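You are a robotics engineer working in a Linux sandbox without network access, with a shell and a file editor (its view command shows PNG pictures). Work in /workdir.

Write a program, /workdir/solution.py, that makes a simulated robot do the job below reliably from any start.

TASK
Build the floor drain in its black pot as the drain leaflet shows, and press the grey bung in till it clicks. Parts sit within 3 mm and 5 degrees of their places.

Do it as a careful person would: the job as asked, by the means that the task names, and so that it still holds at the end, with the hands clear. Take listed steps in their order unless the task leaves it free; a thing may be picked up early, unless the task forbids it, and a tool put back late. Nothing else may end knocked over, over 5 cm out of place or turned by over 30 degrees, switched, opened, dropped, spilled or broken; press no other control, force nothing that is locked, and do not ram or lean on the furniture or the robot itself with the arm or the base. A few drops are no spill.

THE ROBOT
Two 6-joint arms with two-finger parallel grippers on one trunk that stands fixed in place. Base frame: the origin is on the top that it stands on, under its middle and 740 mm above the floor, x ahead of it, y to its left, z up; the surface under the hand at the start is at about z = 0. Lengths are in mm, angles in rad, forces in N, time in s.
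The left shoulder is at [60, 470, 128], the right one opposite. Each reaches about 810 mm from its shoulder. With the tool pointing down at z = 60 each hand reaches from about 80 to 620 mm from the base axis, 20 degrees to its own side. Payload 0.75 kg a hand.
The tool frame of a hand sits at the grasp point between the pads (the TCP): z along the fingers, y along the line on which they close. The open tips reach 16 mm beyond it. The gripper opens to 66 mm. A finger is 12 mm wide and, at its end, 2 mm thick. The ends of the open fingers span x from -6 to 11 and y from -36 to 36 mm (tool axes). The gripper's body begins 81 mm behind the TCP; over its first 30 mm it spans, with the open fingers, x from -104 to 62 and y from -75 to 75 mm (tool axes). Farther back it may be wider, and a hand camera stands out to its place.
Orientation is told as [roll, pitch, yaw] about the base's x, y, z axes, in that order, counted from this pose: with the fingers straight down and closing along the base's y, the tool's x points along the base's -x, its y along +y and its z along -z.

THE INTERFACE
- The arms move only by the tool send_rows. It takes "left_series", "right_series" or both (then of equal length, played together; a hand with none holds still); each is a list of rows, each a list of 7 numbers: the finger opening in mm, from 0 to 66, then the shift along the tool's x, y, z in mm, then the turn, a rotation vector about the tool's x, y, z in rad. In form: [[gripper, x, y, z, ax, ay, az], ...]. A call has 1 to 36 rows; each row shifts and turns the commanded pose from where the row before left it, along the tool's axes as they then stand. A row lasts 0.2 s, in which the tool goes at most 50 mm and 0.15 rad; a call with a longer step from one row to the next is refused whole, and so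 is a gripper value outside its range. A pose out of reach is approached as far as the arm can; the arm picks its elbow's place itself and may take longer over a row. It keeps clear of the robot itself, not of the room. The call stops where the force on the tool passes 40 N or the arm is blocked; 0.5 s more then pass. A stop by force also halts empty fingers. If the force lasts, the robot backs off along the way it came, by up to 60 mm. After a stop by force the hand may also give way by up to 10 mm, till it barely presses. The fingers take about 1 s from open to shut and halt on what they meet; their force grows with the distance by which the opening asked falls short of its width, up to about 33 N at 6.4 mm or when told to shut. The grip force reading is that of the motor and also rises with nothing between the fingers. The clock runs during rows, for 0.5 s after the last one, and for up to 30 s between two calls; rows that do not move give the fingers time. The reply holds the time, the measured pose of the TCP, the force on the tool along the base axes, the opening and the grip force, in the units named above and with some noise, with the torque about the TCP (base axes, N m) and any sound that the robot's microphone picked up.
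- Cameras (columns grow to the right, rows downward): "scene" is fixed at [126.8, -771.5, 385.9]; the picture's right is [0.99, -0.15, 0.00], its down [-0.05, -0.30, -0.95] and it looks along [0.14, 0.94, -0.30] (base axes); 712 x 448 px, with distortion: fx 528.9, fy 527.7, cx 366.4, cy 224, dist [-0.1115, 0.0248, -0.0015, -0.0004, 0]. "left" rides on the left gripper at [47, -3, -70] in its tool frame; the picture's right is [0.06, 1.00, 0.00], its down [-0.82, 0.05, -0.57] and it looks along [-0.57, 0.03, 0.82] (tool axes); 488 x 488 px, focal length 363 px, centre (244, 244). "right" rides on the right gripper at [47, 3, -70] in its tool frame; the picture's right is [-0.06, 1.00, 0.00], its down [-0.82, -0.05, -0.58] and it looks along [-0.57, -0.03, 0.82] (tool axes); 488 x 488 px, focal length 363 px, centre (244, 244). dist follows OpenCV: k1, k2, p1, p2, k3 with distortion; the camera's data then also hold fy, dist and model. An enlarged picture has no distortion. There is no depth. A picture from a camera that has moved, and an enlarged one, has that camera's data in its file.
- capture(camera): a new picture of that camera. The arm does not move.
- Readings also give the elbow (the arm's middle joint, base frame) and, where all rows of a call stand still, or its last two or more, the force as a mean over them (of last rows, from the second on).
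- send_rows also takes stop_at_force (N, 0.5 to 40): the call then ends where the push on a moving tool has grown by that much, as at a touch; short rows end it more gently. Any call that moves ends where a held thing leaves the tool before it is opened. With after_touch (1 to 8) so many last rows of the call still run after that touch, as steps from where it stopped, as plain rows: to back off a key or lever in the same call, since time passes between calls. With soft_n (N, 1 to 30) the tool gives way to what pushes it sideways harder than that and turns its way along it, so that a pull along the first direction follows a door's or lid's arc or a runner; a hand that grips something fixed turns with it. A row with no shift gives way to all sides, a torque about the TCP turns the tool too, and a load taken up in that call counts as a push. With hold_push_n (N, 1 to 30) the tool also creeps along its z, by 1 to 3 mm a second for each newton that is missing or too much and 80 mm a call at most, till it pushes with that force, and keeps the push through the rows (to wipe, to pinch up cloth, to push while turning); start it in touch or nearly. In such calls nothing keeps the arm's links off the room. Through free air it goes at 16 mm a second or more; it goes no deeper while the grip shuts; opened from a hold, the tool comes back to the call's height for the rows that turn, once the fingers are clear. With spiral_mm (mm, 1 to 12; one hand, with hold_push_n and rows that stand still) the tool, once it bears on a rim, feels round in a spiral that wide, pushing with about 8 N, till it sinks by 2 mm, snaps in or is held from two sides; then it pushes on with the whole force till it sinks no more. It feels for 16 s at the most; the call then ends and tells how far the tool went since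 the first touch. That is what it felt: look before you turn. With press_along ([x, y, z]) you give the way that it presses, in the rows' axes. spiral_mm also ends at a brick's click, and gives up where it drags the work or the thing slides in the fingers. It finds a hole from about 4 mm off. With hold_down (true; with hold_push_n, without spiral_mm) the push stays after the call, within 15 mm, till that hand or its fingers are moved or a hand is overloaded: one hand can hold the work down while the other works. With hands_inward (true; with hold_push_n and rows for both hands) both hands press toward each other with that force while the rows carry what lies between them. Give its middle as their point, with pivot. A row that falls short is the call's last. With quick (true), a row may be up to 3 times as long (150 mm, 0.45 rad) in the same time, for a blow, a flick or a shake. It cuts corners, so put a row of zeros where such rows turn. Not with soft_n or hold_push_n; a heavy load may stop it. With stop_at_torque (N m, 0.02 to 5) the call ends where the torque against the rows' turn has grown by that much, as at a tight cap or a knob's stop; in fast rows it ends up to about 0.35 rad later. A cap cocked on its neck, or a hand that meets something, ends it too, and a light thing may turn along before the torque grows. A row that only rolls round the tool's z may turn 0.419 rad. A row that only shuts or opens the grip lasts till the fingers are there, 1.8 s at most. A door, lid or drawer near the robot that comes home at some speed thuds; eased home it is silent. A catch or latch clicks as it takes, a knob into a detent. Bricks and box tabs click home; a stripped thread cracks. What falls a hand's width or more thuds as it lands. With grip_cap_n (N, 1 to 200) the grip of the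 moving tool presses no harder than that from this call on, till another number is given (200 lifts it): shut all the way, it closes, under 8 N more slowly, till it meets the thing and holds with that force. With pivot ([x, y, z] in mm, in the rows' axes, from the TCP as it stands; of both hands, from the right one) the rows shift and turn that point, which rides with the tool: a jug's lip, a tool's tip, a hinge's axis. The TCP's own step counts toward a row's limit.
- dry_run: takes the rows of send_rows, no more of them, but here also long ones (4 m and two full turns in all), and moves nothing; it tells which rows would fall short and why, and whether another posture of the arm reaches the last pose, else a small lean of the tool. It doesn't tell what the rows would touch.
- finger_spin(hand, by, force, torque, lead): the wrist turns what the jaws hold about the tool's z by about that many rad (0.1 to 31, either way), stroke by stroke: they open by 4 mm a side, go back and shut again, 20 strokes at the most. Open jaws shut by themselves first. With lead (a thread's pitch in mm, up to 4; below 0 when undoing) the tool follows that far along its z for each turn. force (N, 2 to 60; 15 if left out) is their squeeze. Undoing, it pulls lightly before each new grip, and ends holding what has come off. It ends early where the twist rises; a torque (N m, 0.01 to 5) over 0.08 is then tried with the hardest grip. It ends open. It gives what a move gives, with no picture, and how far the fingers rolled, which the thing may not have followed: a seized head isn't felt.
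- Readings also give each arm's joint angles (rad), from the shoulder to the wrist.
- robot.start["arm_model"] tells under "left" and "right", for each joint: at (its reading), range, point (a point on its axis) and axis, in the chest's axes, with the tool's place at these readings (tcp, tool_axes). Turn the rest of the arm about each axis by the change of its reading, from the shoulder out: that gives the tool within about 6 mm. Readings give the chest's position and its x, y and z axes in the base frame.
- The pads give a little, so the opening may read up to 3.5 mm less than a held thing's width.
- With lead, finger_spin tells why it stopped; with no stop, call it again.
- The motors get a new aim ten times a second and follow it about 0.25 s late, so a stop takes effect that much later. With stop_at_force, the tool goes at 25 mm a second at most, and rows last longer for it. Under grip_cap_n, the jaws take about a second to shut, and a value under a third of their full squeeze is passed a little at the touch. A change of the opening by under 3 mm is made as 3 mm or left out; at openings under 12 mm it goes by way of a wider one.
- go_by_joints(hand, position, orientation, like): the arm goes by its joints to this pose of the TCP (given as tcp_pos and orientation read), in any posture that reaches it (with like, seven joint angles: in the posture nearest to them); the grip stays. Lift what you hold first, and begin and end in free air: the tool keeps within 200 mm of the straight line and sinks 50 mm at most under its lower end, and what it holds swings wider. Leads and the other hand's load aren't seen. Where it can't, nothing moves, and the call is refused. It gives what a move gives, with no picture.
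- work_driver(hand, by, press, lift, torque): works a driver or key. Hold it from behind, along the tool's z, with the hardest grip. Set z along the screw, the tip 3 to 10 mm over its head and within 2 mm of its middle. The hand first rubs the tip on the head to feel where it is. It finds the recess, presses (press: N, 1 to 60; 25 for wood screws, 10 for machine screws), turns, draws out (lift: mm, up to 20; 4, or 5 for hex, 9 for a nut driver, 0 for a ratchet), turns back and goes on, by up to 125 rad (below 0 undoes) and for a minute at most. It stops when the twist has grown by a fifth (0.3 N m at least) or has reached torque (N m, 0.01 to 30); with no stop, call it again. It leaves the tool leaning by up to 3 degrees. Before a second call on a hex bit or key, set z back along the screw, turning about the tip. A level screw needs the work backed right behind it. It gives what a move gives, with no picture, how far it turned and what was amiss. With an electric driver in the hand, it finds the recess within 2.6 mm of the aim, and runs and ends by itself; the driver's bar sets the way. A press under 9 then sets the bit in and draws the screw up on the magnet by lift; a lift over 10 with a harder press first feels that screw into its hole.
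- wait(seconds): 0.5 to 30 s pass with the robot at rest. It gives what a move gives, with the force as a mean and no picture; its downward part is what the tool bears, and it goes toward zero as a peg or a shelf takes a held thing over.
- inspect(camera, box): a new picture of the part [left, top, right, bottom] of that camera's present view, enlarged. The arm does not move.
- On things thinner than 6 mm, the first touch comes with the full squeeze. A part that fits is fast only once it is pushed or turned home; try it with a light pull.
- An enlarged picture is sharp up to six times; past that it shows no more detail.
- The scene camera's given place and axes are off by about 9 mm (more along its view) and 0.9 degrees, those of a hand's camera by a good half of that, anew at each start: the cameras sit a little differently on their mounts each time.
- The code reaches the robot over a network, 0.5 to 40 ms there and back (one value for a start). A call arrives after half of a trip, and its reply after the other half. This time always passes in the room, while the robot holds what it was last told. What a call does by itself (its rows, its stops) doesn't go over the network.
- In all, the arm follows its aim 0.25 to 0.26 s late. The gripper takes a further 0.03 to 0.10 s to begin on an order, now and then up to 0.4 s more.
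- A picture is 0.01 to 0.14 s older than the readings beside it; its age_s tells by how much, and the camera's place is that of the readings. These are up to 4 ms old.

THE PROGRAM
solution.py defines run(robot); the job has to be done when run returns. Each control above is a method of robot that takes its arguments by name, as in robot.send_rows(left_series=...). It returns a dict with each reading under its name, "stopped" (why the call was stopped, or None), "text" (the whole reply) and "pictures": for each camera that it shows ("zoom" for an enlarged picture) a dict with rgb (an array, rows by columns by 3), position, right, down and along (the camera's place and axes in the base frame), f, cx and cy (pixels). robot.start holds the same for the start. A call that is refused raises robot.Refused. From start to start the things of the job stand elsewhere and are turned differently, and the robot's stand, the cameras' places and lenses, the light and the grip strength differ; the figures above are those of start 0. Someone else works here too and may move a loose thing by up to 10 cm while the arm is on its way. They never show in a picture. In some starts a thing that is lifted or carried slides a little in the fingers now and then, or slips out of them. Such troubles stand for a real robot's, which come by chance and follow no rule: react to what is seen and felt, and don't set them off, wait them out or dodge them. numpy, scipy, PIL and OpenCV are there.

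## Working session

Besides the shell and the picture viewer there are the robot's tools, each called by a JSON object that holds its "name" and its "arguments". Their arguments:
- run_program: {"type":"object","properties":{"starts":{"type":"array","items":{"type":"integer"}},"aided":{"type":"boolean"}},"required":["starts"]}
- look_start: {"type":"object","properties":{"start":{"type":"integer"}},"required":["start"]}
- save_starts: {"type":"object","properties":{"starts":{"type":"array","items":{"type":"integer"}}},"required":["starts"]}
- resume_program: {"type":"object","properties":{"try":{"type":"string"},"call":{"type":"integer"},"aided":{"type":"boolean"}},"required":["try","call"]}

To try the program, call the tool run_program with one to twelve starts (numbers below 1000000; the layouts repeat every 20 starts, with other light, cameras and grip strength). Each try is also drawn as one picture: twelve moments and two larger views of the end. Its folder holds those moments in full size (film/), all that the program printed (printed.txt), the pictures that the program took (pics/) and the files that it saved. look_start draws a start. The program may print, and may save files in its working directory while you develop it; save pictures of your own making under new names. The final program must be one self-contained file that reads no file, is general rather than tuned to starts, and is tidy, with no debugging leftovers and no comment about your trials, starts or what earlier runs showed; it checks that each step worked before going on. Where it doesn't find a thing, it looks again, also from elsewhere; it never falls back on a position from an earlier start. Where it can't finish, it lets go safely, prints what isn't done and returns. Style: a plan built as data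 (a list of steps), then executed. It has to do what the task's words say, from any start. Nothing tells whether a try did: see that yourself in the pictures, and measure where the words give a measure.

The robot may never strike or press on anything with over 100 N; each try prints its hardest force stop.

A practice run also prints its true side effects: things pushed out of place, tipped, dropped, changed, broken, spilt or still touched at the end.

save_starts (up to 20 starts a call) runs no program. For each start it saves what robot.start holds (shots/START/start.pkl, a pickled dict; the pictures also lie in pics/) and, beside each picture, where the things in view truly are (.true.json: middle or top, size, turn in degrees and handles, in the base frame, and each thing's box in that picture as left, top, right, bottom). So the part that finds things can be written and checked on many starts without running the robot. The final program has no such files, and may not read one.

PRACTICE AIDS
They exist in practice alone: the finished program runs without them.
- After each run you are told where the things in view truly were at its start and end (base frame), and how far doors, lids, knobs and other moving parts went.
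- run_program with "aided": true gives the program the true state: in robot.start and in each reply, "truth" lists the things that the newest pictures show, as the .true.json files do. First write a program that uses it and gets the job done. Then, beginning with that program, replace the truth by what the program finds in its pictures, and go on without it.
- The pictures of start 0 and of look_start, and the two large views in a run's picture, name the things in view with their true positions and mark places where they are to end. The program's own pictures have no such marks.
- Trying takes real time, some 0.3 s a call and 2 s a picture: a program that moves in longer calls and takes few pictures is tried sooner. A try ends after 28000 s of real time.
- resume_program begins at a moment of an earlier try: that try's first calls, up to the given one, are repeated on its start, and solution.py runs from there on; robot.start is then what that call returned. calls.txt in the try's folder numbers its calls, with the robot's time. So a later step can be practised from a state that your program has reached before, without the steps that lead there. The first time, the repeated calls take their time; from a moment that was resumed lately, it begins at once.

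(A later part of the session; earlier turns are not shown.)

```bash
cd /workdir && awk '/STEP cup/{f=1} f' runs/014_start0/dev.txt | grep -v 'see pick\|set_fingers\|move \|settle' | cut -c1-170 | head -110
```

```text
[62 152s] STEP cup left lean 0.00
[75 172s]   see look_in_hand cup 0.79 n215 at [310.9 186.1  55.2] tilt 0.3 yaw 29.8 moved [ 0.8  0.4 -0.1  0.1 -0.1 -0. ] T[303, 188, 77] f55.0 y-16.0 t0
[79 180s]   see look_in_hand cup 0.77 n215 at [318.5  -2.1  31. ] tilt 0.1 yaw 30.1 moved [-0.1  0.   0.2  0.   0.1  0. ] T[312, 0, 53] f30.0 y-16.0 t0
[79 180s]   see place pot 0.57 n331 at [316.8  -1.8  10.5] tilt 0.3 yaw 0.0 moved [-0.2  0.2  0.6  0.2  0.2 -0. ] T[329, 0, 40] f10.0 y-90.0 t0
[87 190s]   sink 7.0 w 47.0 moved [ 0.5  0.2 -4.7  0.4  0.  -0.1] F [-1.6, 2.5, 6.9]
[88 190s]   see look_in_hand cup 0.74 n215 at [316.4  -2.   16. ] tilt 0.3 yaw 30.0 moved [ 0.  0.  0.  0. -0.  0.] T[310, 0, 38] f15.0 y-16.0 t0
[88 190s]   proud 0.5 entry 3.0 [ 0.1  0.4  0.4  0.1  0.2 -0.1]
[89 192s]   push 0 w 47.0 moved [-0.   0.2 -0.   0.1  0.1  0.1] F [-2.9, 6.2, -1.8]
[94 199s]   see check cup 0.77 n245 at [316.8  -1.8  15.2] tilt 0.5 yaw 30.0 moved [ 0.   0.1 -0.4 -0.2 -0.4 -0. ] T[310, 0, 38] f15.0 y-16.0 t0
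[94 199s]   see check pot 0.71 n701 at [317.  -2.  10.] tilt 0.0 yaw 0.1 moved [0.  0.1 0.  0.  0.  0.1] T[329, 0, 40] f10.0 y-90.0 t0
[94 199s]   proud 0.4 entry 3.0 [ -0.1   0.3   0.2   0.   -0.5 -60. ]
[94 199s] CHECKPOINT collar real 249
[94 199s] STEP collar left lean 0.00
[111 225s]   see look_in_hand collar 0.70 n66 at [201.7 254.7  54.3] tilt 0.4 yaw 29.8 moved [ 0.3  0.1  0.7 -0.3  0.2  0. ] T[194, 256, 63] f54.0 y12.0 t0
[115 234s]   see look_in_hand collar 0.55 n62 at [318.1  -2.8  83.3] tilt 1.1 yaw 29.9 moved [ 0.1 -0.   0.1  0.  -1.   0. ] T[311, -1, 92] f84.0 y12.0 t0
[115 234s]   see place pot 0.52 n207 at [316.8  -1.6  10.4] tilt 0.2 yaw -0.2 moved [-0.2  0.5  0.4  0.1  0.2 -0.2] T[329, 0, 40] f10.0 y-90.0 t0
[118 239s]   sink 8.6 w 3.1 moved [ 0.2 -0.7 -6.8  0.4  0.2  0. ] F [0.6, -0.3, 4.1]
[119 239s]   see look_in_hand collar 0.51 n61 at [316.4  -2.9  67.9] tilt 0.7 yaw 30.2 moved [-0.2  0.1  0.6 -0.1  0.2  0. ] T[310, -1, 76] f66.0 y13.0 t2
[119 239s]   proud 14.0 entry 16.0 [-0.  -0.8 13.4  0.3  0.6  0.2]
[121 242s]   push 0 w 3.1 moved [-0.4  0.9  0.6  0.1  0.1  0.1] F [-4.4, 5.0, -3.0]
[126 250s]   see check collar 0.76 n431 at [317.2  -1.   53.3] tilt 0.4 yaw 30.0 moved [ 0.2  0.7 -1.1 -0.1  0.3 -0. ] T[310, 1, 62] f54.0 y13.0 t0
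[126 250s]   see check pot 0.75 n665 at [316.9  -1.6  10.1] tilt 0.0 yaw 0.1 moved [-0.1  0.5  0.1 -0.   0.   0.1] T[329, 0, 40] f10.0 y-90.0 t0
[126 250s]   see check cup 0.79 n246 at [316.8  -1.4  15.3] tilt 0.5 yaw 30.0 moved [-0.   0.4  0.1 -0.  -0.1 -0. ] T[310, 0, 38] f15.0 y-16.0 t0
[126 250s]   proud -0.3 entry 16.0 [  0.2   1.   -0.6  -0.3   0.3 -60. ]
[126 250s] CHECKPOINT frame real 318
[126 250s] STEP frame left lean 0.00
[138 269s]   see look_in_hand frame 0.78 n99 at [426.3 199.   51.2] tilt 0.3 yaw -0.1 moved [ 0.5  0.1  0.6  0.  -0.5  0.3] T[418, 201, 68] f49.0 y-90.0 t1
[142 277s]   see look_in_hand frame 0.70 n98 at [316.5  -3.1  83.7] tilt 0.2 yaw -0.1 moved [-0.1  0.2 -0.1  0.2  0.2  0.1] T[309, -1, 100] f81.0 y-90.0 t1
[142 277s]   see place pot 0.57 n28 at [317.4  -2.2  10.4] tilt 0.0 yaw -0.0 moved [ 0.4 -0.1  0.4  0.   0.  -0. ] T[329, 0, 40] f10.0 y-90.0 t0
[148 285s]   sink 9.1 w 2.6 moved [ 0.5 -0.9 -5.5  0.3  0.1 -0.1] F [-1.4, 5.8, -1.1]
[149 285s]   see look_in_hand frame 0.76 n100 at [317.7  -3.1  69.2] tilt 2.5 yaw -0.0 moved [ 1.6 -0.1  0.8 -0.1 -2.7  0.1] T[309, -1, 86] f67.0 y-90.0 t1
[149 285s]   proud 16.4 entry 14.4 [ 1.8 -0.8 13.7  0.3 -2.6 -0. ]
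[150 288s]   rub 1.0 w 2.6 moved [-0.2  0.4 -5.   0.7  0.2  0.2] F [-3.1, 8.4, -4.2]
[151 288s]   see look_in_hand frame 0.69 n100 at [317.6  -2.5  63.8] tilt 2.2 yaw 0.5 moved [-0.1 -0.3 -0.1 -1.2  0.1  0.3] T[309, 0, 80] f59.0 y-89.0 t2
[151 288s]   proud 10.8 entry 14.4 [ 1.3 -0.1  8.4 -0.2 -2.3  0.5]
[153 292s]   push 0 w 2.6 moved [ 0.4 -0.3  0.3 -0.1 -0.   0. ] F [2.1, -5.4, 0.0]
[158 300s]   see check frame 0.74 n533 at [317.   -2.5  55.5] tilt 0.3 yaw -0.0 moved [-0.  -0.4 -0.  -0.2  0.2 -0. ] T[310, -1, 74] f56.0 y-90.0 t0
[158 300s]   see check pot 0.49 n83 at [316.6  -3.4   9.7] tilt 0.2 yaw 0.1 moved [-0.4 -1.3 -0.2 -0.1  0.2  0.1] T[329, 0, 40] f10.0 y-90.0 t0
[158 300s]   see check cup 0.85 n231 at [317.2  -1.6  15.2] tilt 0.6 yaw 30.0 moved [ 0.4  0.2  0.1 -0.1 -0.2  0. ] T[310, 0, 38] f15.0 y-16.0 t0
[158 300s]   see check collar 0.00 n0 at [320.5  -0.8  57.3] tilt 0.4 yaw 30.0 moved [3.3 0.3 4.  0.  0.  0. ] T[309, 0, 62] f54.0 y13.0 t0
[158 300s]   proud 0.3 entry 14.4 [ -0.   -0.4  -0.   -0.3   0.  -90. ]
[158 300s] CHECKPOINT tube real 401
[158 300s] STEP tube right lean 0.00
[171 322s]   see look_in_hand tube 0.77 n430 at [ 260.3 -137.3   55.3] tilt 0.0 yaw -29.7 moved [ 0.2  0.4 -0.1  0.   0.  -0. ] T[255, -136, 84] f55.0 y-90.0 t0
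[175 331s]   see look_in_hand tube 0.80 n430 at [318.9  -1.9  48.7] tilt 0.2 yaw -20.3 moved [-0.  0. -0.  0. -0.  0.] T[312, 0, 78] f48.0 y-80.0 t0
[175 331s]   see place frame 0.82 n169 at [316.6  -3.   55.9] tilt 0.4 yaw -0.6 moved [-0.4 -0.6  0.4 -0.2 -0.3 -0.5] T[310, -1, 74] f56.0 y-90.0 t0
[187 345s]   sink 9.0 w 53.4 moved [ 0.4  1.  -9.5 -0.4  0.4 -0. ] F [-1.5, -3.4, -0.5]
[188 345s]   see look_in_hand tube 0.80 n429 at [316.8  -2.9  29. ] tilt 0.4 yaw -20.0 moved [ 0.1  0.4 -0.   0.4 -0.1 -0. ] T[310, 0, 58] f29.0 y-80.0 t0
[188 345s]   proud 0.9 entry 6.0 [ 0.4  0.2  0.5 -0.3  0.4 -0. ]
[189 347s]   push 0 w 53.4 moved [ 0.3  0.1 -1.1 -0.1  0.   0. ] F [3.5, 7.7, 1.7]
[194 354s]   see check tube 0.86 n478 at [317.2  -2.8  27.6] tilt 0.1 yaw -20.0 moved [ 0.6  0.4 -0.7 -0.1  0.   0. ] T[310, 0, 57] f28.0 y-80.0 t0
[194 354s]   see check pot 0.00 n0 at [316.1   0.1   9.9] tilt 1.7 yaw 0.0 moved [-0.9  2.2 -0.  -1.5 -0.6 -0. ] T[329, 0, 40] f10.0 y-90.0 t0
[194 354s]   see check cup 0.00 n0 at [315.1   1.1  19.1] tilt 0.5 yaw 30.0 moved [-1.7  2.9  4.   0.   0.   0. ] T[310, 0, 38] f15.0 y-16.0 t0
[194 354s]   see check collar 0.00 n0 at [315.3   1.6  57.4] tilt 0.4 yaw 30.0 moved [-1.8  2.7  4.  -0.   0.  -0. ] T[309, 0, 62] f54.0 y13.0 t0
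[194 354s]   see check frame 0.73 n358 at [316.8  -3.1  56. ] tilt 0.6 yaw -0.3 moved [-0.2 -0.6  0.5 -0.4 -0.  -0.3] T[310, -1, 74] f56.0 y-90.0 t0
[194 354s]   proud -0.7 entry 6.0 [  0.4   0.3  -0.8  -0.    0.1 160.3]
[194 354s] CHECKPOINT basket real 475
[194 354s] STEP basket right lean 0.00
[207 376s]   see look_in_hand basket 0.86 n138 at [ 247.3 -261.2   54.7] tilt 0.2 yaw 40.3 moved [-0.3  0.2 -0.2  0.  -0.  -0. ] T[244, -260, 63] f54.0 y-90.0 t0
[211 385s]   see look_in_hand basket 0.87 n138 at [318.3  -3.  101.5] tilt 0.3 yaw -19.8 moved [ 0.   0.1 -0.1  0.2 -0.1 -0. ] T[311, -1, 111] f102.0 y-57.0 t0
[211 385s]   see place tube 0.78 n218 at [317.3  -2.9  27.9] tilt 0.2 yaw -20.0 moved [ 0.1 -0.1  0.2 -0.1  0.1 -0. ] T[310, 0, 57] f28.0 y-80.0 t0
[219 395s]   sink 7.9 w 7.8 moved [  0.3  -0.4 -10.1  -1.1   0.4  -0.1] F [-3.5, -9.4, -1.5]
[220 395s]   see look_in_hand basket 0.83 n139 at [317.1  -3.   80.2] tilt 1.6 yaw -19.7 moved [-0.  -0.2  0.2 -0.5 -0.   0. ] T[310, -1, 89] f79.0 y-57.0 t1
[220 395s]   proud 13.7 entry 20.0 [ 0.2 -0.4 13.  -1.7  0.3  0.2]
[222 399s]   push 0 w 7.8 moved [-0. -0.  0. -0. -0. -0.] F [-1.5, -1.3, -0.7]
[227 407s]   see check basket 0.80 n206 at [317.7  -1.9  66. ] tilt 0.2 yaw -20.0 moved [ 0.3  0.9 -0.9  0.1  0.2 -0. ] T[311, 0, 76] f67.0 y-57.0 t0
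[227 407s]   see check pot 0.00 n0 at [316.5   1.   12.2] tilt 0.8 yaw -0.1 moved [-0.4  3.1  2.3 -0.8  0.  -0.1] T[329, 0, 40] f10.0 y-90.0 t0
[227 407s]   see check cup 0.00 n0 at [315.2   1.2  19.1] tilt 0.5 yaw 30.0 moved [-1.6  3.   3.9 -0.  -0.  -0. ] T[310, 0, 38] f15.0 y-16.0 t0
[227 407s]   see check collar 0.00 n0 at [315.4   1.8  57.3] tilt 0.4 yaw 30.0 moved [-1.7  2.8  4.   0.   0.   0. ] T[309, 0, 62] f54.0 y13.0 t0
[227 407s]   see check frame 0.73 n371 at [317.   -2.6  55.5] tilt 0.2 yaw -0.3 moved [ 0.2  0.5 -0.6  0.4 -0.2 -0. ] T[310, 0, 74] f56.0 y-89.0 t0
[227 407s]   see check tube 0.86 n382 at [317.5  -2.3  27.6] tilt 0.1 yaw -20.0 moved [ 0.3  0.5 -0.1  0.  -0.1  0. ] T[311, 0, 57] f28.0 y-79.0 t0
[227 407s]   proud -0.5 entry 20.0 [ 0.5  0.9 -0.6  0.1  0.2 -0. ]
[227 407s] CHECKPOINT grate real 546
[227 407s] STEP grate right lean 0.00
[239 426s]   see look_in_hand grate 0.79 n569 at [ 418.1 -150.    57.2] tilt 1.0 yaw -0.8 moved [ 0.1 -0.2 -0.1 -0.1 -0.1 -0. ] T[413, -146, 65] f55.0 y-90.0 t1
[243 435s]   see look_in_hand grate 0.85 n581 at [317.1  -2.  100.9] tilt 0.4 yaw -0.3 moved [ 0.  -0.  -2.4 -0.1 -0.  -0.1] T[310, 0, 109] f100.0 y1.0 t1
[243 435s]   see place frame 0.00 n0 at [312.3   0.6  62. ] tilt 0.2 yaw -0.3 moved [-4.7  3.1  6.6 -0.  -0.  -0. ] T[310, 0, 74] f56.0 y-89.0 t0
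[255 448s]   sink 9.1 w 47.6 moved [-0.6 -2.1 -3.6 -0.5  0.3 -0. ] F [-3.0, -5.0, 2.5]
[256 448s]   see look_in_hand grate 0.81 n581 at [315.5  -5.8  92.1] tilt 0.5 yaw -0.3 moved [ 0.   0.1  0.   0.4 -0.  -0. ] T[308, -3, 100] f91.0 y1.0 t0
[256 448s]   proud 5.3 entry 4.2 [-1.2 -3.   4.7 -0.5  0.3 -0. ]
[257 452s]   rub 1.0 w 47.6 moved [ 0.3  0.4 -0.  -0.2  0.   0. ] F [0.9, 2.2, 11.4]
[258 452s]   see look_in_hand grate 0.80 n582 at [316.1  -5.5  92. ] tilt 0.5 yaw -0.3 moved [-0.   0.  -0.   0.1  0.1  0. ] T[309, -3, 100] f91.0 y1.0 t0
[258 452s]   proud 5.4 entry 4.2 [-0.9 -2.6  4.7 -0.6  0.4  0. ]
[259 455s]   rub 2.0 w 47.6 moved [ 0.2 -0.  -0.1 -0.1  0.   0. ] F [-2.2, -5.3, 7.0]
[260 455s]   see look_in_hand grate 0.79 n581 at [316.   -5.5  92.3] tilt 0.5 yaw -0.2 moved [ 0.   0.   0.1  0.1 -0.1 -0. ] T[309, -3, 100] f91.0 y1.0 t0
[260 455s]   proud 5.3 entry 4.2 [-0.7 -2.6  4.7 -0.5  0.3 -0. ]
[261 458s]   rub 3.0 w 47.6 moved [-0.5  0.9 -4.5 -0.1  0.1  0.2] F [-2.5, -2.5, 1.4]
[262 458s]   see look_in_hand grate 0.83 n578 at [315.8  -4.3  88.1] tilt 0.2 yaw -0.0 moved [ 0.1  0.1  0.3  0.3 -0.3  0. ] T[309, -2, 96] f88.0 y1.0 t0
[262 458s]   proud 0.9 entry 4.2 [-1.1 -1.7  0.6 -0.3  0.1  0.2]
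[263 460s]   push 0 w 47.6 moved [-0.  -0.1  0.3 -0.1  0.1  0. ] F [-1.5, -4.9, -5.5]
[268 469s]   see check grate 0.79 n813 at [315.5  -4.1  87.7] tilt 0.2 yaw -0.0 moved [-1.5 -1.5  0.4 -0.2  0.   0.3] T[309, -2, 96] f88.0 y1.0 t0
[268 469s]   see check pot 0.00 n0 at [315.4   1.   13.8] tilt 0.0 yaw -0.0 moved [-1.6  3.1  3.9  0.   0.   0. ] T[329, 0, 40] f10.0 y-90.0 t0
[268 469s]   see check cup 0.00 n0 at [315.3   1.3  19. ] tilt 0.5 yaw 30.0 moved [-1.6  3.1  3.9 -0.   0.  -0. ] T[310, 0, 38] f15.0 y-16.0 t0
[268 469s]   see check collar 0.00 n0 at [315.5   1.9  57.2] tilt 0.4 yaw 30.0 moved [-1.6  3.   3.9 -0.   0.   0. ] T[310, -1, 62] f54.0 y14.0 t0
[268 469s]   see check frame 0.82 n231 at [315.7  -3.3  51.6] tilt 0.1 yaw -0.0 moved [-1.3 -0.7 -3.9  0.1  0.   0.3] T[309, -1, 74] f56.0 y-89.0 t0
[268 469s]   see check tube 0.00 n0 at [316.9   0.1  28.8] tilt 1.0 yaw -20.0 moved [-0.3  2.9  1.2 -0.9 -0.1 -0. ] T[310, -1, 57] f28.0 y-79.0 t0
[268 469s]   see check basket 0.63 n92 at [316.9  -2.5  65.5] tilt 0.2 yaw -20.0 moved [-0.8 -0.7 -0.5  0.1 -0.2 -0. ] T[310, -1, 76] f67.0 y-57.0 t0
[268 469s]   proud 4.5 entry 4.2 [ -0.2  -0.8   4.3   0.    0.2 180. ]
[268 469s] PRINT grate: it is not home
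[268 469s] STEP grate left lean 0.00
[285 498s]   see look_in_hand grate 0.78 n545 at [316.3  -2.6 130.1] tilt 0.6 yaw 0.3 moved [ 1.   0.2 -0.4 -0.  -0.  -0. ] T[309, -1, 137] f129.0 y1.0 t0
[288 501s]   see look_in_hand grate 0.80 n544 at [316.   -2.8  99.4] tilt 0.3 yaw 0.1 moved [-0.  0.  0.  0.  0. -0.] T[309, -1, 107] f99.0 y1.0 t0
[288 501s]   see place frame 0.00 n0 at [320.9  -6.2  57.9] tilt 0.1 yaw -0.0 moved [ 5.2 -2.9  6.3  0.  -0.   0. ] T[309, -1, 74] f56.0 y-89.0 t0
[294 509s]   sink 8.7 w 47.6 moved [-0.3 -2.4  0.4 -0.7 -0.   0. ] F [-2.4, 5.4, 5.3]
[295 509s]   see look_in_hand grate 0.77 n552 at [314.9  -5.4  90.8] tilt 1.8 yaw -0.3 moved [ 0.   0.6 -1.3 -0.8 -0.1 -0.2] T[308, -3, 98] f88.0 y0.0 t2
[295 509s]   proud 8.8 entry 4.2 [ 0.1 -2.1  7.  -1.8  0.  -0.3]
[296 512s]   rub 1.0 w 47.6 moved [ 0.5 -0.4  0.3 -0.1 -0.  -0. ] F [-3.9, 7.4, 3.8]
[297 512s]   see look_in_hand grate 0.76 n552 at [315.3  -6.   90.8] tilt 1.8 yaw -0.3 moved [-0.   0.1  0.1  0.1  0.1 -0. ] T[308, -4, 98] f88.0 y0.0 t2
[297 512s]   proud 9.2 entry 4.2 [ 0.6 -2.4  7.4 -1.8  0.1 -0.4]
[298 516s]   rub 2.0 w 47.6 moved [-0.  -0.1 -0.3  0.1 -0.   0.2] F [-1.6, 5.2, 5.2]
```

```bash
cd /workdir && cat > dev/lg.sh <<'E'
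#!/bin/sh
# lg.sh RUN FROM [lines] [extra filter]
awk "/CHECKPOINT $2/{f=1} f" /workdir/runs/$1/dev.txt | grep -v " n0 at\|${4:-zzzz}" | sed -E 's/ +/ /g; s/\[ /[/g; s/ \]/]/g; s/-0\. /0 /g; s/\. / /g; s/\.\]/]/g; s/^\[([0-9]+) [0-9]+s\]/\1/; s/look_in_hand/hand/; s/set_fingers/fing/' | cut -c1-160 | head -${3:-40}
E
chmod +x dev/lg.sh; dev/lg.sh 014_start5 cup 22; echo ...; grep -A1 'check collar' runs/014_start5/dev.txt | cut -c1-170; echo; dev/lg.sh 014_start6 collar 26
```

```text
64 CHECKPOINT cup real 210
64 STEP cup left lean 0.00
67 see pick cup 0.78 n247 at [137.1 118.7 9.4] tilt 0.4 yaw -0.0 moved [-0.9 0.3 3 0.2 0.7 -0] T[137, 118, 33] f10.0 y-177.0 t0
70 see pick cup 0.74 n247 at [137.4 119.1 9.9] tilt 0.4 yaw -0.0 moved [0.3 0.4 0.5 0.6 -0.4 -0] T[137, 118, 33] f10.0 y-177.0 t0
71 fing (56,) w 56.0 moved [-0.1 0.3 -1 0.2 0 0.1] F [0.1, 0.5, 0.4]
74 settle 3 [0.7 -0.7 -1.4 -0.4 -0.2 0.3]
75 move left [137.7 115.5 58.9] [0.2 0.1 -0.2 0.2 0.2 0.4] F [1.2, -0.1, 0.9]
77 settle 2 [0.2 0.4 0 -0.1 -0.2 -0.2]
78 fing (0, 24) w 46.7 moved [0.1 -1 1 -0.1 -0.2 -0] F [-0.4, 0.3, 0.7]
80 see hand cup 0.76 n208 at [137.1 117.8 56.1] tilt 0.3 yaw 9.8 moved [0 -1.2 0.9 0.2 0 0] T[137, 117, 79] f56.0 y-177.0 t0
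84 see hand cup 0.62 n206 at [260.6 51.4 31.1] tilt 0.2 yaw 29.1 moved [-0.2 0.3 0.9 0.1 0 0] T[261, 51, 53] f30.0 y-158.0 t0
84 see place pot 0.68 n384 at [259.8 50.6 10.3] tilt 0.5 yaw -1.0 moved [-0.1 0.3 1.2 0.4 0.2 0] T[279, 50, 40] f10.0 y-90.0 t0
89 settle 4 [0.2 0.1 1 -0.1 -0.1 -0.1]
90 sink 7.0 w 46.7 moved [-0.2 0.3 -4.2 0.5 0.1 -0.1] F [-0.8, 3.2, 4.1]
91 see hand cup 0.56 n206 at [259.3 51.4 16.4] tilt 0.7 yaw 29.1 moved [-0.2 0.1 0.2 -0.1 0.2 0] T[260, 51, 38] f15.0 y-158.0 t0
91 proud 1.4 entry 3.0 [-0.7 0.7 1.1 0.5 0.5 0.1]
92 rub 1.0 w 46.7 moved [0.6 -0.9 0.1 -0.1 -0.1 0.3] F [-2.1, 5.1, 2.5]
93 see hand cup 0.57 n206 at [259.9 50.9 16.3] tilt 0.6 yaw 29.4 moved [0 0.1 0 0.1 0 -0] T[261, 50, 38] f15.0 y-158.0 t0
93 proud 1.5 entry 3.0 [-0.1 -0.3 1.2 0.5 0.4 0.4]
94 rub 2.0 w 46.7 moved [0.1 -0.9 -0.2 -0.1 -0.1 0] F [0.7, -1.0, 7.5]
95 see hand cup 0.57 n206 at [260 49.7 16.5] tilt 0.5 yaw 29.4 moved [0 0.1 0.1 0 0 0] T[260, 49, 38] f15.0 y-158.0 t0
95 proud 1.3 entry 3.0 [0.1 -1.2 1.1 0.4 0.3 0.4]
...
[245 437s]   see check collar 0.89 n206 at [261.4  45.8  44.6] tilt 0.5 yaw 29.0 moved [ 1.4 -4.6 -8.5  0.4 -0.3 -0. ] T[260, 50, 62] f54.0 y-138.0 t0
[245 437s]   see check pot 0.65 n686 at [259.6  49.8  10.2] tilt 0.1 yaw 0.8 moved [-0.4 -0.5  1.1 -0.1 -0.   1.8] T[279, 50, 40] f10.0 y-90.0 t0

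82 CHECKPOINT collar real 216
82 STEP collar left lean 0.00
84 see pick collar 0.78 n536 at [231.3 356.3 9.3] tilt 0.2 yaw 0.0 moved [-0.7 0.7 1.2 0.5 0.4 -0] T[232, 355, 18] f10.0 y9.0 t0
87 see pick collar 0.75 n204 at [230.8 356.2 8] tilt 1.0 yaw 0.0 moved [-0.4 -0.1 -1.4 0 -0.8 -0] T[232, 355, 18] f10.0 y9.0 t0
88 fing (16.1,) w 15.8 moved [-0.4 0.1 -0.4 0 0.1 -0] F [-0.5, 0.1, 1.7]
90 settle 2 [-0.3 -0.2 -2.4 0.1 0 -0.1]
91 move left [251.5 403.5 29.5] [-0.8 -0.2 0.4 -0.1 -0.1 0.2] F [0.8, 0.9, 3.6]
91 settle 0 [0.7 0.2 -0.4 0.1 0.1 -0.2]
92 fing (0, 200) w 3.2 moved [0 0 -0.5 0 0 0] F [0.4, 0.5, 6.3]
94 see hand collar 0.66 n57 at [231 355.3 54.7] tilt 0.6 yaw -20.1 moved [-0.1 -0.2 0 -0.5 0 -0] T[232, 354, 64] f56.0 y8.0 t0
98 see hand collar 0.53 n56 at [262 50.3 83.1] tilt 1.6 yaw 30.0 moved [0.2 0.1 0.5 0.1 -1.3 0] T[260, 50, 92] f84.0 y-32.0 t0
98 see place pot 0.61 n172 at [261.1 51.1 9.4] tilt 0.3 yaw -0.1 moved [-0.5 0.7 -0.1 0 0.3 -0.1] T[279, 50, 40] f10.0 y-90.0 t0
99 settle 0 [0 -0.2 1.1 -0.2 0.1 0.1]
100 sink 6.9 w 3.2 moved [-0.3 0.5 -5.5 0.2 0.4 0] F [-0.7, 2.3, 3.5]
101 see hand collar 0.65 n51 at [261.4 51.1 67.4] tilt 0.5 yaw 29.9 moved [0.2 -0.2 0.9 0.1 -0.5 -0] T[259, 50, 76] f67.0 y-32.0 t2
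101 proud 14.0 entry 16.0 [-0.3 0.5 13.5 0.5 -0.2 -0.1]
102 move left [307.1 74.9 82.9] [0.1 -0.5 2.9 -0.2 -0.2 -0] F [2.5, -4.9, 6.6]
103 push 0 w 3.2 moved [0.2 0 2.1 0 0 -0] F [-2.3, 4.3, -1.8]
104 fing (16.1,) w 16.2 moved [0 -0.2 0.2 0 0 -0] F [0.3, 0.4, 0.1]
105 move left [307.4 74.2 106.1] [0.6 -0.9 1.5 0.2 0.1 -0] F [1.7, -0.9, -3.6]
106 fing (66.0,) w 65.9 moved [-0.1 -0.4 2.8 -0.5 -0.2 0] F [2.6, -3.3, -0.6]
108 see check collar 0.98 n66 at [265.6 44 36.7] tilt 1.3 yaw 30.0 moved [4.1 -7 -16.7 -0.9 -1 -0] T[260, 50, 62] f54.0 y-32.0 t0
108 see check pot 0.69 n734 at [261.9 50.6 9.9] tilt 0.1 yaw 0.6 moved [0.2 0.2 0.4 -0.1 -0.1 0.6] T[279, 50, 40] f10.0 y-90.0 t0
108 see check cup 0.69 n247 at [261.4 51.4 16.7] tilt 0.1 yaw 30.0 moved [-0.3 0.1 0.3 0.1 0.1 -0] T[260, 50, 38] f15.0 y-124.0 t0
108 proud -15.6 entry 16.0 [3.9 -6.3 -16.8 -0.3 -1.3 -60]
108 PRINT collar: it is not home
```

```bash
cd /workdir && grep -h 'settle\|sink' runs/014_start[04]/dev.txt | grep -B1 sink | grep -v '^--' | sed -E 's/ +/ /g' | cut -c1-130; dev/lg.sh 014_start4 grate 200 'see pick\|fing\|settle\|move ' | head -60
```

```text
[86 188s] settle 6 [ 0.4 0.1 1. 0.3 -0.2 -0. ]
[87 190s] sink 7.0 w 47.0 moved [ 0.5 0.2 -4.7 0.4 0. -0.1] F [-1.6, 2.5, 6.9]
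[117 237s] settle 1 [-0. 0.3 -0.6 0. -0.2 -0.2]
[118 239s] sink 8.6 w 3.1 moved [ 0.2 -0.7 -6.8 0.4 0.2 0. ] F [0.6, -0.3, 4.1]
[147 283s] settle 4 [ 0.2 -0.1 -1.1 -0.1 -0.1 0. ]
[148 285s] sink 9.1 w 2.6 moved [ 0.5 -0.9 -5.5 0.3 0.1 -0.1] F [-1.4, 5.8, -1.1]
[186 343s] settle 10 [-0.3 0.7 -1. 0.3 -0.1 -0. ]
[187 345s] sink 9.0 w 53.4 moved [ 0.4 1. -9.5 -0.4 0.4 -0. ] F [-1.5, -3.4, -0.5]
[218 393s] settle 6 [-0.1 -0.6 0.1 0.1 0. -0.3]
[219 395s] sink 7.9 w 7.8 moved [ 0.3 -0.4 -10.1 -1.1 0.4 -0.1] F [-3.5, -9.4, -1.5]
[254 446s] settle 10 [ 0.4 0.8 -1.1 0.4 -0. 0. ]
[255 448s] sink 9.1 w 47.6 moved [-0.6 -2.1 -3.6 -0.5 0.3 -0. ] F [-3.0, -5.0, 2.5]
[293 507s] settle 4 [-0.3 -0. -0.7 0.3 -0.1 0.1]
[294 509s] sink 8.7 w 47.6 moved [-0.3 -2.4 0.4 -0.7 -0. 0. ] F [-2.4, 5.4, 5.3]
[335 565s] settle 10 [-0.8 0.6 -2.1 0.3 0.2 0. ]
[336 567s] sink 10.1 w 47.6 moved [-0. 0.1 -0. 0.1 0. -0. ] F [1.1, -2.3, 10.5]
[381 627s] settle 10 [-0.1 0.4 -2.1 0.1 0.1 0. ]
[382 629s] sink 10.1 w 47.6 moved [-0. 0. -0. 0. 0. 0.1] F [-3.6, 6.1, 5.3]
[82 174s] settle 8 [-0.4 0. 0.3 0.1 0.2 0.2]
[83 176s] sink 7.7 w 46.8 moved [ 0. -0.1 -5.4 0.3 0.2 0. ] F [-0.8, 1.2, 5.8]
[108 216s] settle 1 [-0.2 -0. 0.8 -0. -0.1 -0.1]
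[109 218s] sink 7.2 w 2.5 moved [ 0.5 1.2 -4.5 0.5 -0.1 -0. ] F [1.4, -5.1, 5.1]
[158 284s] settle 10 [ 0.4 0.2 0.2 -0.2 0.2 -0.2]
[159 285s] sink 7.8 w 2.5 moved [-1.1 1.3 -3.2 0.6 0.4 0. ] F [1.0, -0.8, 2.0]
[196 344s] settle 8 [-0.4 0. 0.9 0.5 -0.1 0. ]
[197 346s] sink 7.1 w 53.3 moved [-0.1 -0.9 -6.9 -0.6 0.2 0.3] F [3.0, 3.8, 2.5]
[224 392s] settle 2 [ 0.2 -0.2 -1.4 0.1 0.1 0. ]
[225 394s] sink 9.4 w 7.9 moved [ -0.1 1.2 -10.8 -0.7 0.2 0.1] F [-1.1, -4.3, -0.2]
[256 440s] settle 2 [-0.5 0.2 0.3 -0.6 0.3 0. ]
[257 442s] sink 7.7 w 47.5 moved [-0.6 -0.3 -1.8 -0.3 0.2 0. ] F [-4.1, -8.0, -2.0]
[297 501s] settle 10 [-0.6 1.2 -3.8 0.5 0.3 -0.1]
[298 503s] sink 11.8 w 47.5 moved [-0.4 0.6 -0.2 0.1 0.1 -0.1] F [4.1, -6.9, 18.1]
[341 561s] settle 10 [ 0.4 1.8 -1.7 0.4 0.2 0. ]
[342 563s] sink 9.7 w 47.5 moved [ 0. 0.1 0. -0.2 -0. 0. ] F [-1.7, -5.6, 20.4]
233 CHECKPOINT grate real 581
233 STEP grate right lean 0.15
249 see hand grate 0.77 n497 at [417.1 -98 57.1] tilt 0.9 yaw 0.1 moved [-0.1 0.6 0.2 0 0 -0.1] T[414, -96, 65] f56.0 y-90.0 t1
253 see hand grate 0.76 n497 at [311.8 48 102.8] tilt 0.4 yaw 1.2 moved [0 0 0 0 0 0] T[308, 50, 111] f102.0 y-89.0 t0
253 see place frame 0.12 n18 at [311.8 51.6 57.6] tilt 0.3 yaw 1.1 moved [-0.3 2.4 2.2 0.1 0 0] T[308, 51, 74] f56.0 y-179.0 t0
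257 sink 7.7 w 47.5 moved [-0.6 -0.3 -1.8 -0.3 0.2 0] F [-4.1, -8.0, -2.0]
258 see hand grate 0.77 n495 at [311.2 47.8 92.3] tilt 0.2 yaw 1.0 moved [0 -0.1 0 -0.3 0 -0] T[307, 50, 100] f92.0 y-89.0 t0
258 proud 5.2 entry 4.2 [-0.2 -0.7 5.1 -0.1 0 -0]
259 rub 1.0 w 47.5 moved [0.5 0.9 -2.5 -0.3 0.1 0] F [-4.6, -9.4, -5.3]
260 see hand grate 0.73 n492 at [312 48.5 89.4] tilt 1.4 yaw 1.2 moved [0 -0.1 0 -1 0.1 0.2] T[308, 50, 97] f88.0 y-89.0 t1
260 proud 3.9 entry 4.2 [0.2 0 2.5 -1.4 0.1 0.2]
261 rub 2.0 w 47.5 moved [0.1 0.1 -1.3 0.1 -0.1 -0] F [2.9, 5.4, 1.7]
262 see hand grate 0.73 n495 at [312.2 48.9 88.4] tilt 0.6 yaw 1.1 moved [0 0.1 0 0.8 -0.1 -0.1] T[308, 51, 96] f88.0 y-89.0 t0
262 proud 1.8 entry 4.2 [0.4 0.2 1.3 -0.5 0 0.1]
264 push 0 w 47.5 moved [0 -0.1 0.2 0.1 -0.1 -0] F [-1.8, -3.7, -4.7]
269 see check grate 0.61 n820 at [312.1 48.6 87.1] tilt 0.2 yaw 1.1 moved [0.1 -0.6 -0.2 -0.1 0.2 -0] T[308, 51, 96] f88.0 y-89.0 t0
269 see check frame 0.88 n181 at [313.7 53.2 48.2] tilt 0.4 yaw 1.2 moved [1.7 4 -7.2 0.3 0.5 0.1] T[309, 50, 74] f56.0 y-179.0 t0
269 see check basket 0.60 n107 at [311 47.7 65.6] tilt 0.4 yaw -19.3 moved [0.1 -0.9 -0.4 0.3 0 0] T[307, 50, 76] f67.0 y-79.0 t0
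269 proud 7.3 entry 4.2 [-1.5 -4.6 7.1 0.3 0.1 179.9]
269 PRINT grate: it is not home
269 STEP grate left lean 0.00
283 see hand grate 0.79 n533 at [310.5 50 123.5] tilt 1.0 yaw 0.8 moved [0 -0.2 -0.1 0 0.1 -0.1] T[307, 51, 131] f122.0 y-89.0 t1
286 see hand grate 0.78 n533 at [312.7 53.3 97] tilt 0.4 yaw 1.2 moved [0 0 0 0 0 -0.1] T[309, 55, 105] f97.0 y-88.0 t0
298 sink 11.8 w 47.5 moved [-0.4 0.6 -0.2 0.1 0.1 -0.1] F [4.1, -6.9, 18.1]
299 see hand grate 0.75 n530 at [312.9 53 92.2] tilt 0.5 yaw 1.3 moved [0 0.3 1.3 0.8 0.2 0.1] T[309, 54, 100] f91.0 y-88.0 t0
299 proud 12.5 entry 4.2 [0.1 -0.3 12.1 0.5 0 0]
300 rub 1.0 w 47.5 moved [-0.6 0.8 -0.3 0.1 0 0] F [3.7, -9.6, 19.8]
301 see hand grate 0.77 n527 at [312.7 54.1 92.2] tilt 0.5 yaw 1.2 moved [0 -0.1 0.3 0 0.1 0] T[309, 55, 100] f91.0 y-88.0 t0
301 proud 12.5 entry 4.2 [-0.5 0.5 12 0.5 0 0]
302 rub 2.0 w 47.5 moved [-0.7 1.7 -2.7 0.5 0.3 0] F [3.9, -4.2, 18.8]
303 see hand grate 0.79 n520 at [311.8 55.6 90] tilt 2.2 yaw 1.2 moved [0 -0.1 0.7 1.1 -0.2 0] T[308, 57, 98] f88.0 y-88.0 t2
303 proud 12.2 entry 4.2 [-1.3 2.3 10 2.1 0.2 0.1]
304 rub 3.0 w 47.5 moved [0.1 -0.1 -0.1 -0.2 0 -0.1] F [3.7, -3.8, 16.1]
305 see hand grate 0.78 n518 at [312 55.3 90.1] tilt 2.1 yaw 1.1 moved [0 0 0.1 0.2 -0.1 -0.1] T[308, 56, 98] f88.0 y-89.0 t2
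305 proud 12.2 entry 4.2 [-1.1 2.2 10 2.2 0.1 -0.1]
306 rub 4.0 w 47.5 moved [0.1 0.5 0.1 0.1 0 0.2] F [4.5, -5.7, 19.6]
307 see hand grate 0.79 n517 at [311.9 56.1 90.3] tilt 2.2 yaw 1.2 moved [0 -0.1 0 -0.2 0.1 -0] T[308, 57, 98] f88.0 y-88.0 t2
307 proud 12.3 entry 4.2 [-1.1 2.6 10.1 2.1 0.1 0.1]
309 push 0 w 47.5 moved [0 0 0.1 -0.1 0 0.1] F [2.9, -4.0, 0.6]
314 see check grate 0.68 n863 at [311.7 56 89.6] tilt 1.9 yaw 1.2 moved [-2 2.8 9.6 1.8 0.5 -0] T[308, 57, 98] f88.0 y-88.0 t2
314 see check pot 0.75 n16 at [312.8 48.6 9] tilt 0.2 yaw 0.0 moved [-0.9 0.1 -0.7 0 0.2 0] T[328, 51, 40] f10.0 y-91.0 t0
314 see check frame 0.89 n141 at [314 51.1 44.6] tilt 1.5 yaw 1.3 moved [0.3 -2.1 -3.6 -1.4 -0.3 0.2] T[308, 51, 74] f56.0 y-179.0 t0
314 see check basket 0.66 n90 at [311 49.3 65.5] tilt 0.6 yaw -19.2 moved [0.1 0.7 -0.6 0.3 -0.3 0] T[307, 51, 76] f67.0 y-79.0 t0
314 proud 15.1 entry 4.2 [-2.3 4.9 13.1 1.8 0.5 -0.2]
314 PRINT grate: it is not home
314 STEP grate left lean 0.00
327 see hand grate 0.79 n538 at [310.9 57.4 129.2] tilt 2.9 yaw 1.0 moved [0 1 0.1 2.1 0.1 -0.8] T[307, 58, 137] f126.0 y-89.0 t3
330 see hand grate 0.79 n537 at [312.5 50.7 92.7] tilt 0.3 yaw 1.2 moved [0 0 0 0 0 -0.1] T[309, 52, 100] f92.0 y-88.0 t0
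342 sink 9.7 w 47.5 moved [0 0.1 0 -0.2 0 0] F [-1.7, -5.6, 20.4]
343 see hand grate 0.76 n519 at [313 50.4 88.2] tilt 0.4 yaw 1.2 moved [-0.1 0.6 2.6 0.9 0.4 -0.1] T[309, 51, 96] f88.0 y-88.0 t0
343 proud 11.9 entry 4.2 [-0.4 -1.2 11.5 0.3 0.1 -0.1]
344 rub 1.0 w 47.5 moved [0.1 0.1 -0.1 -0.3 0 0] F [-5.5, -0.4, 13.0]
345 see hand grate 0.76 n517 at [312.9 50.3 88.2] tilt 0.4 yaw 1.3 moved [0 0.1 0.1 0.3 0 0] T[309, 52, 96] f88.0 y-88.0 t0
345 proud 11.9 entry 4.2 [-0.3 -1.2 11.5 0.3 0.1 -0.1]
346 rub 2.0 w 47.5 moved [0.3 0.3 -0.1 0.1 0 0.1] F [-1.4, -6.6, 22.3]
347 see hand grate 0.79 n517 at [313.1 50.8 88.1] tilt 0.4 yaw 1.4 moved [0 0 0.1 -0.1 -0.1 0.1] T[309, 52, 96] f88.0 y-88.0 t0
347 proud 11.8 entry 4.2 [0 -0.9 11.5 0.4 0 0.1]
348 rub 3.0 w 47.5 moved [0.1 0 0 -0.1 0.1 -0] F [-0.6, -5.4, 21.2]
349 see hand grate 0.79 n516 at [313.5 51 88] tilt 0.4 yaw 1.4 moved [0 0 0 0.1 0 -0.1] T[309, 52, 96] f88.0 y-88.0 t0
349 proud 11.9 entry 4.2 [0.1 -0.9 11.5 0.4 0.1 0]
```

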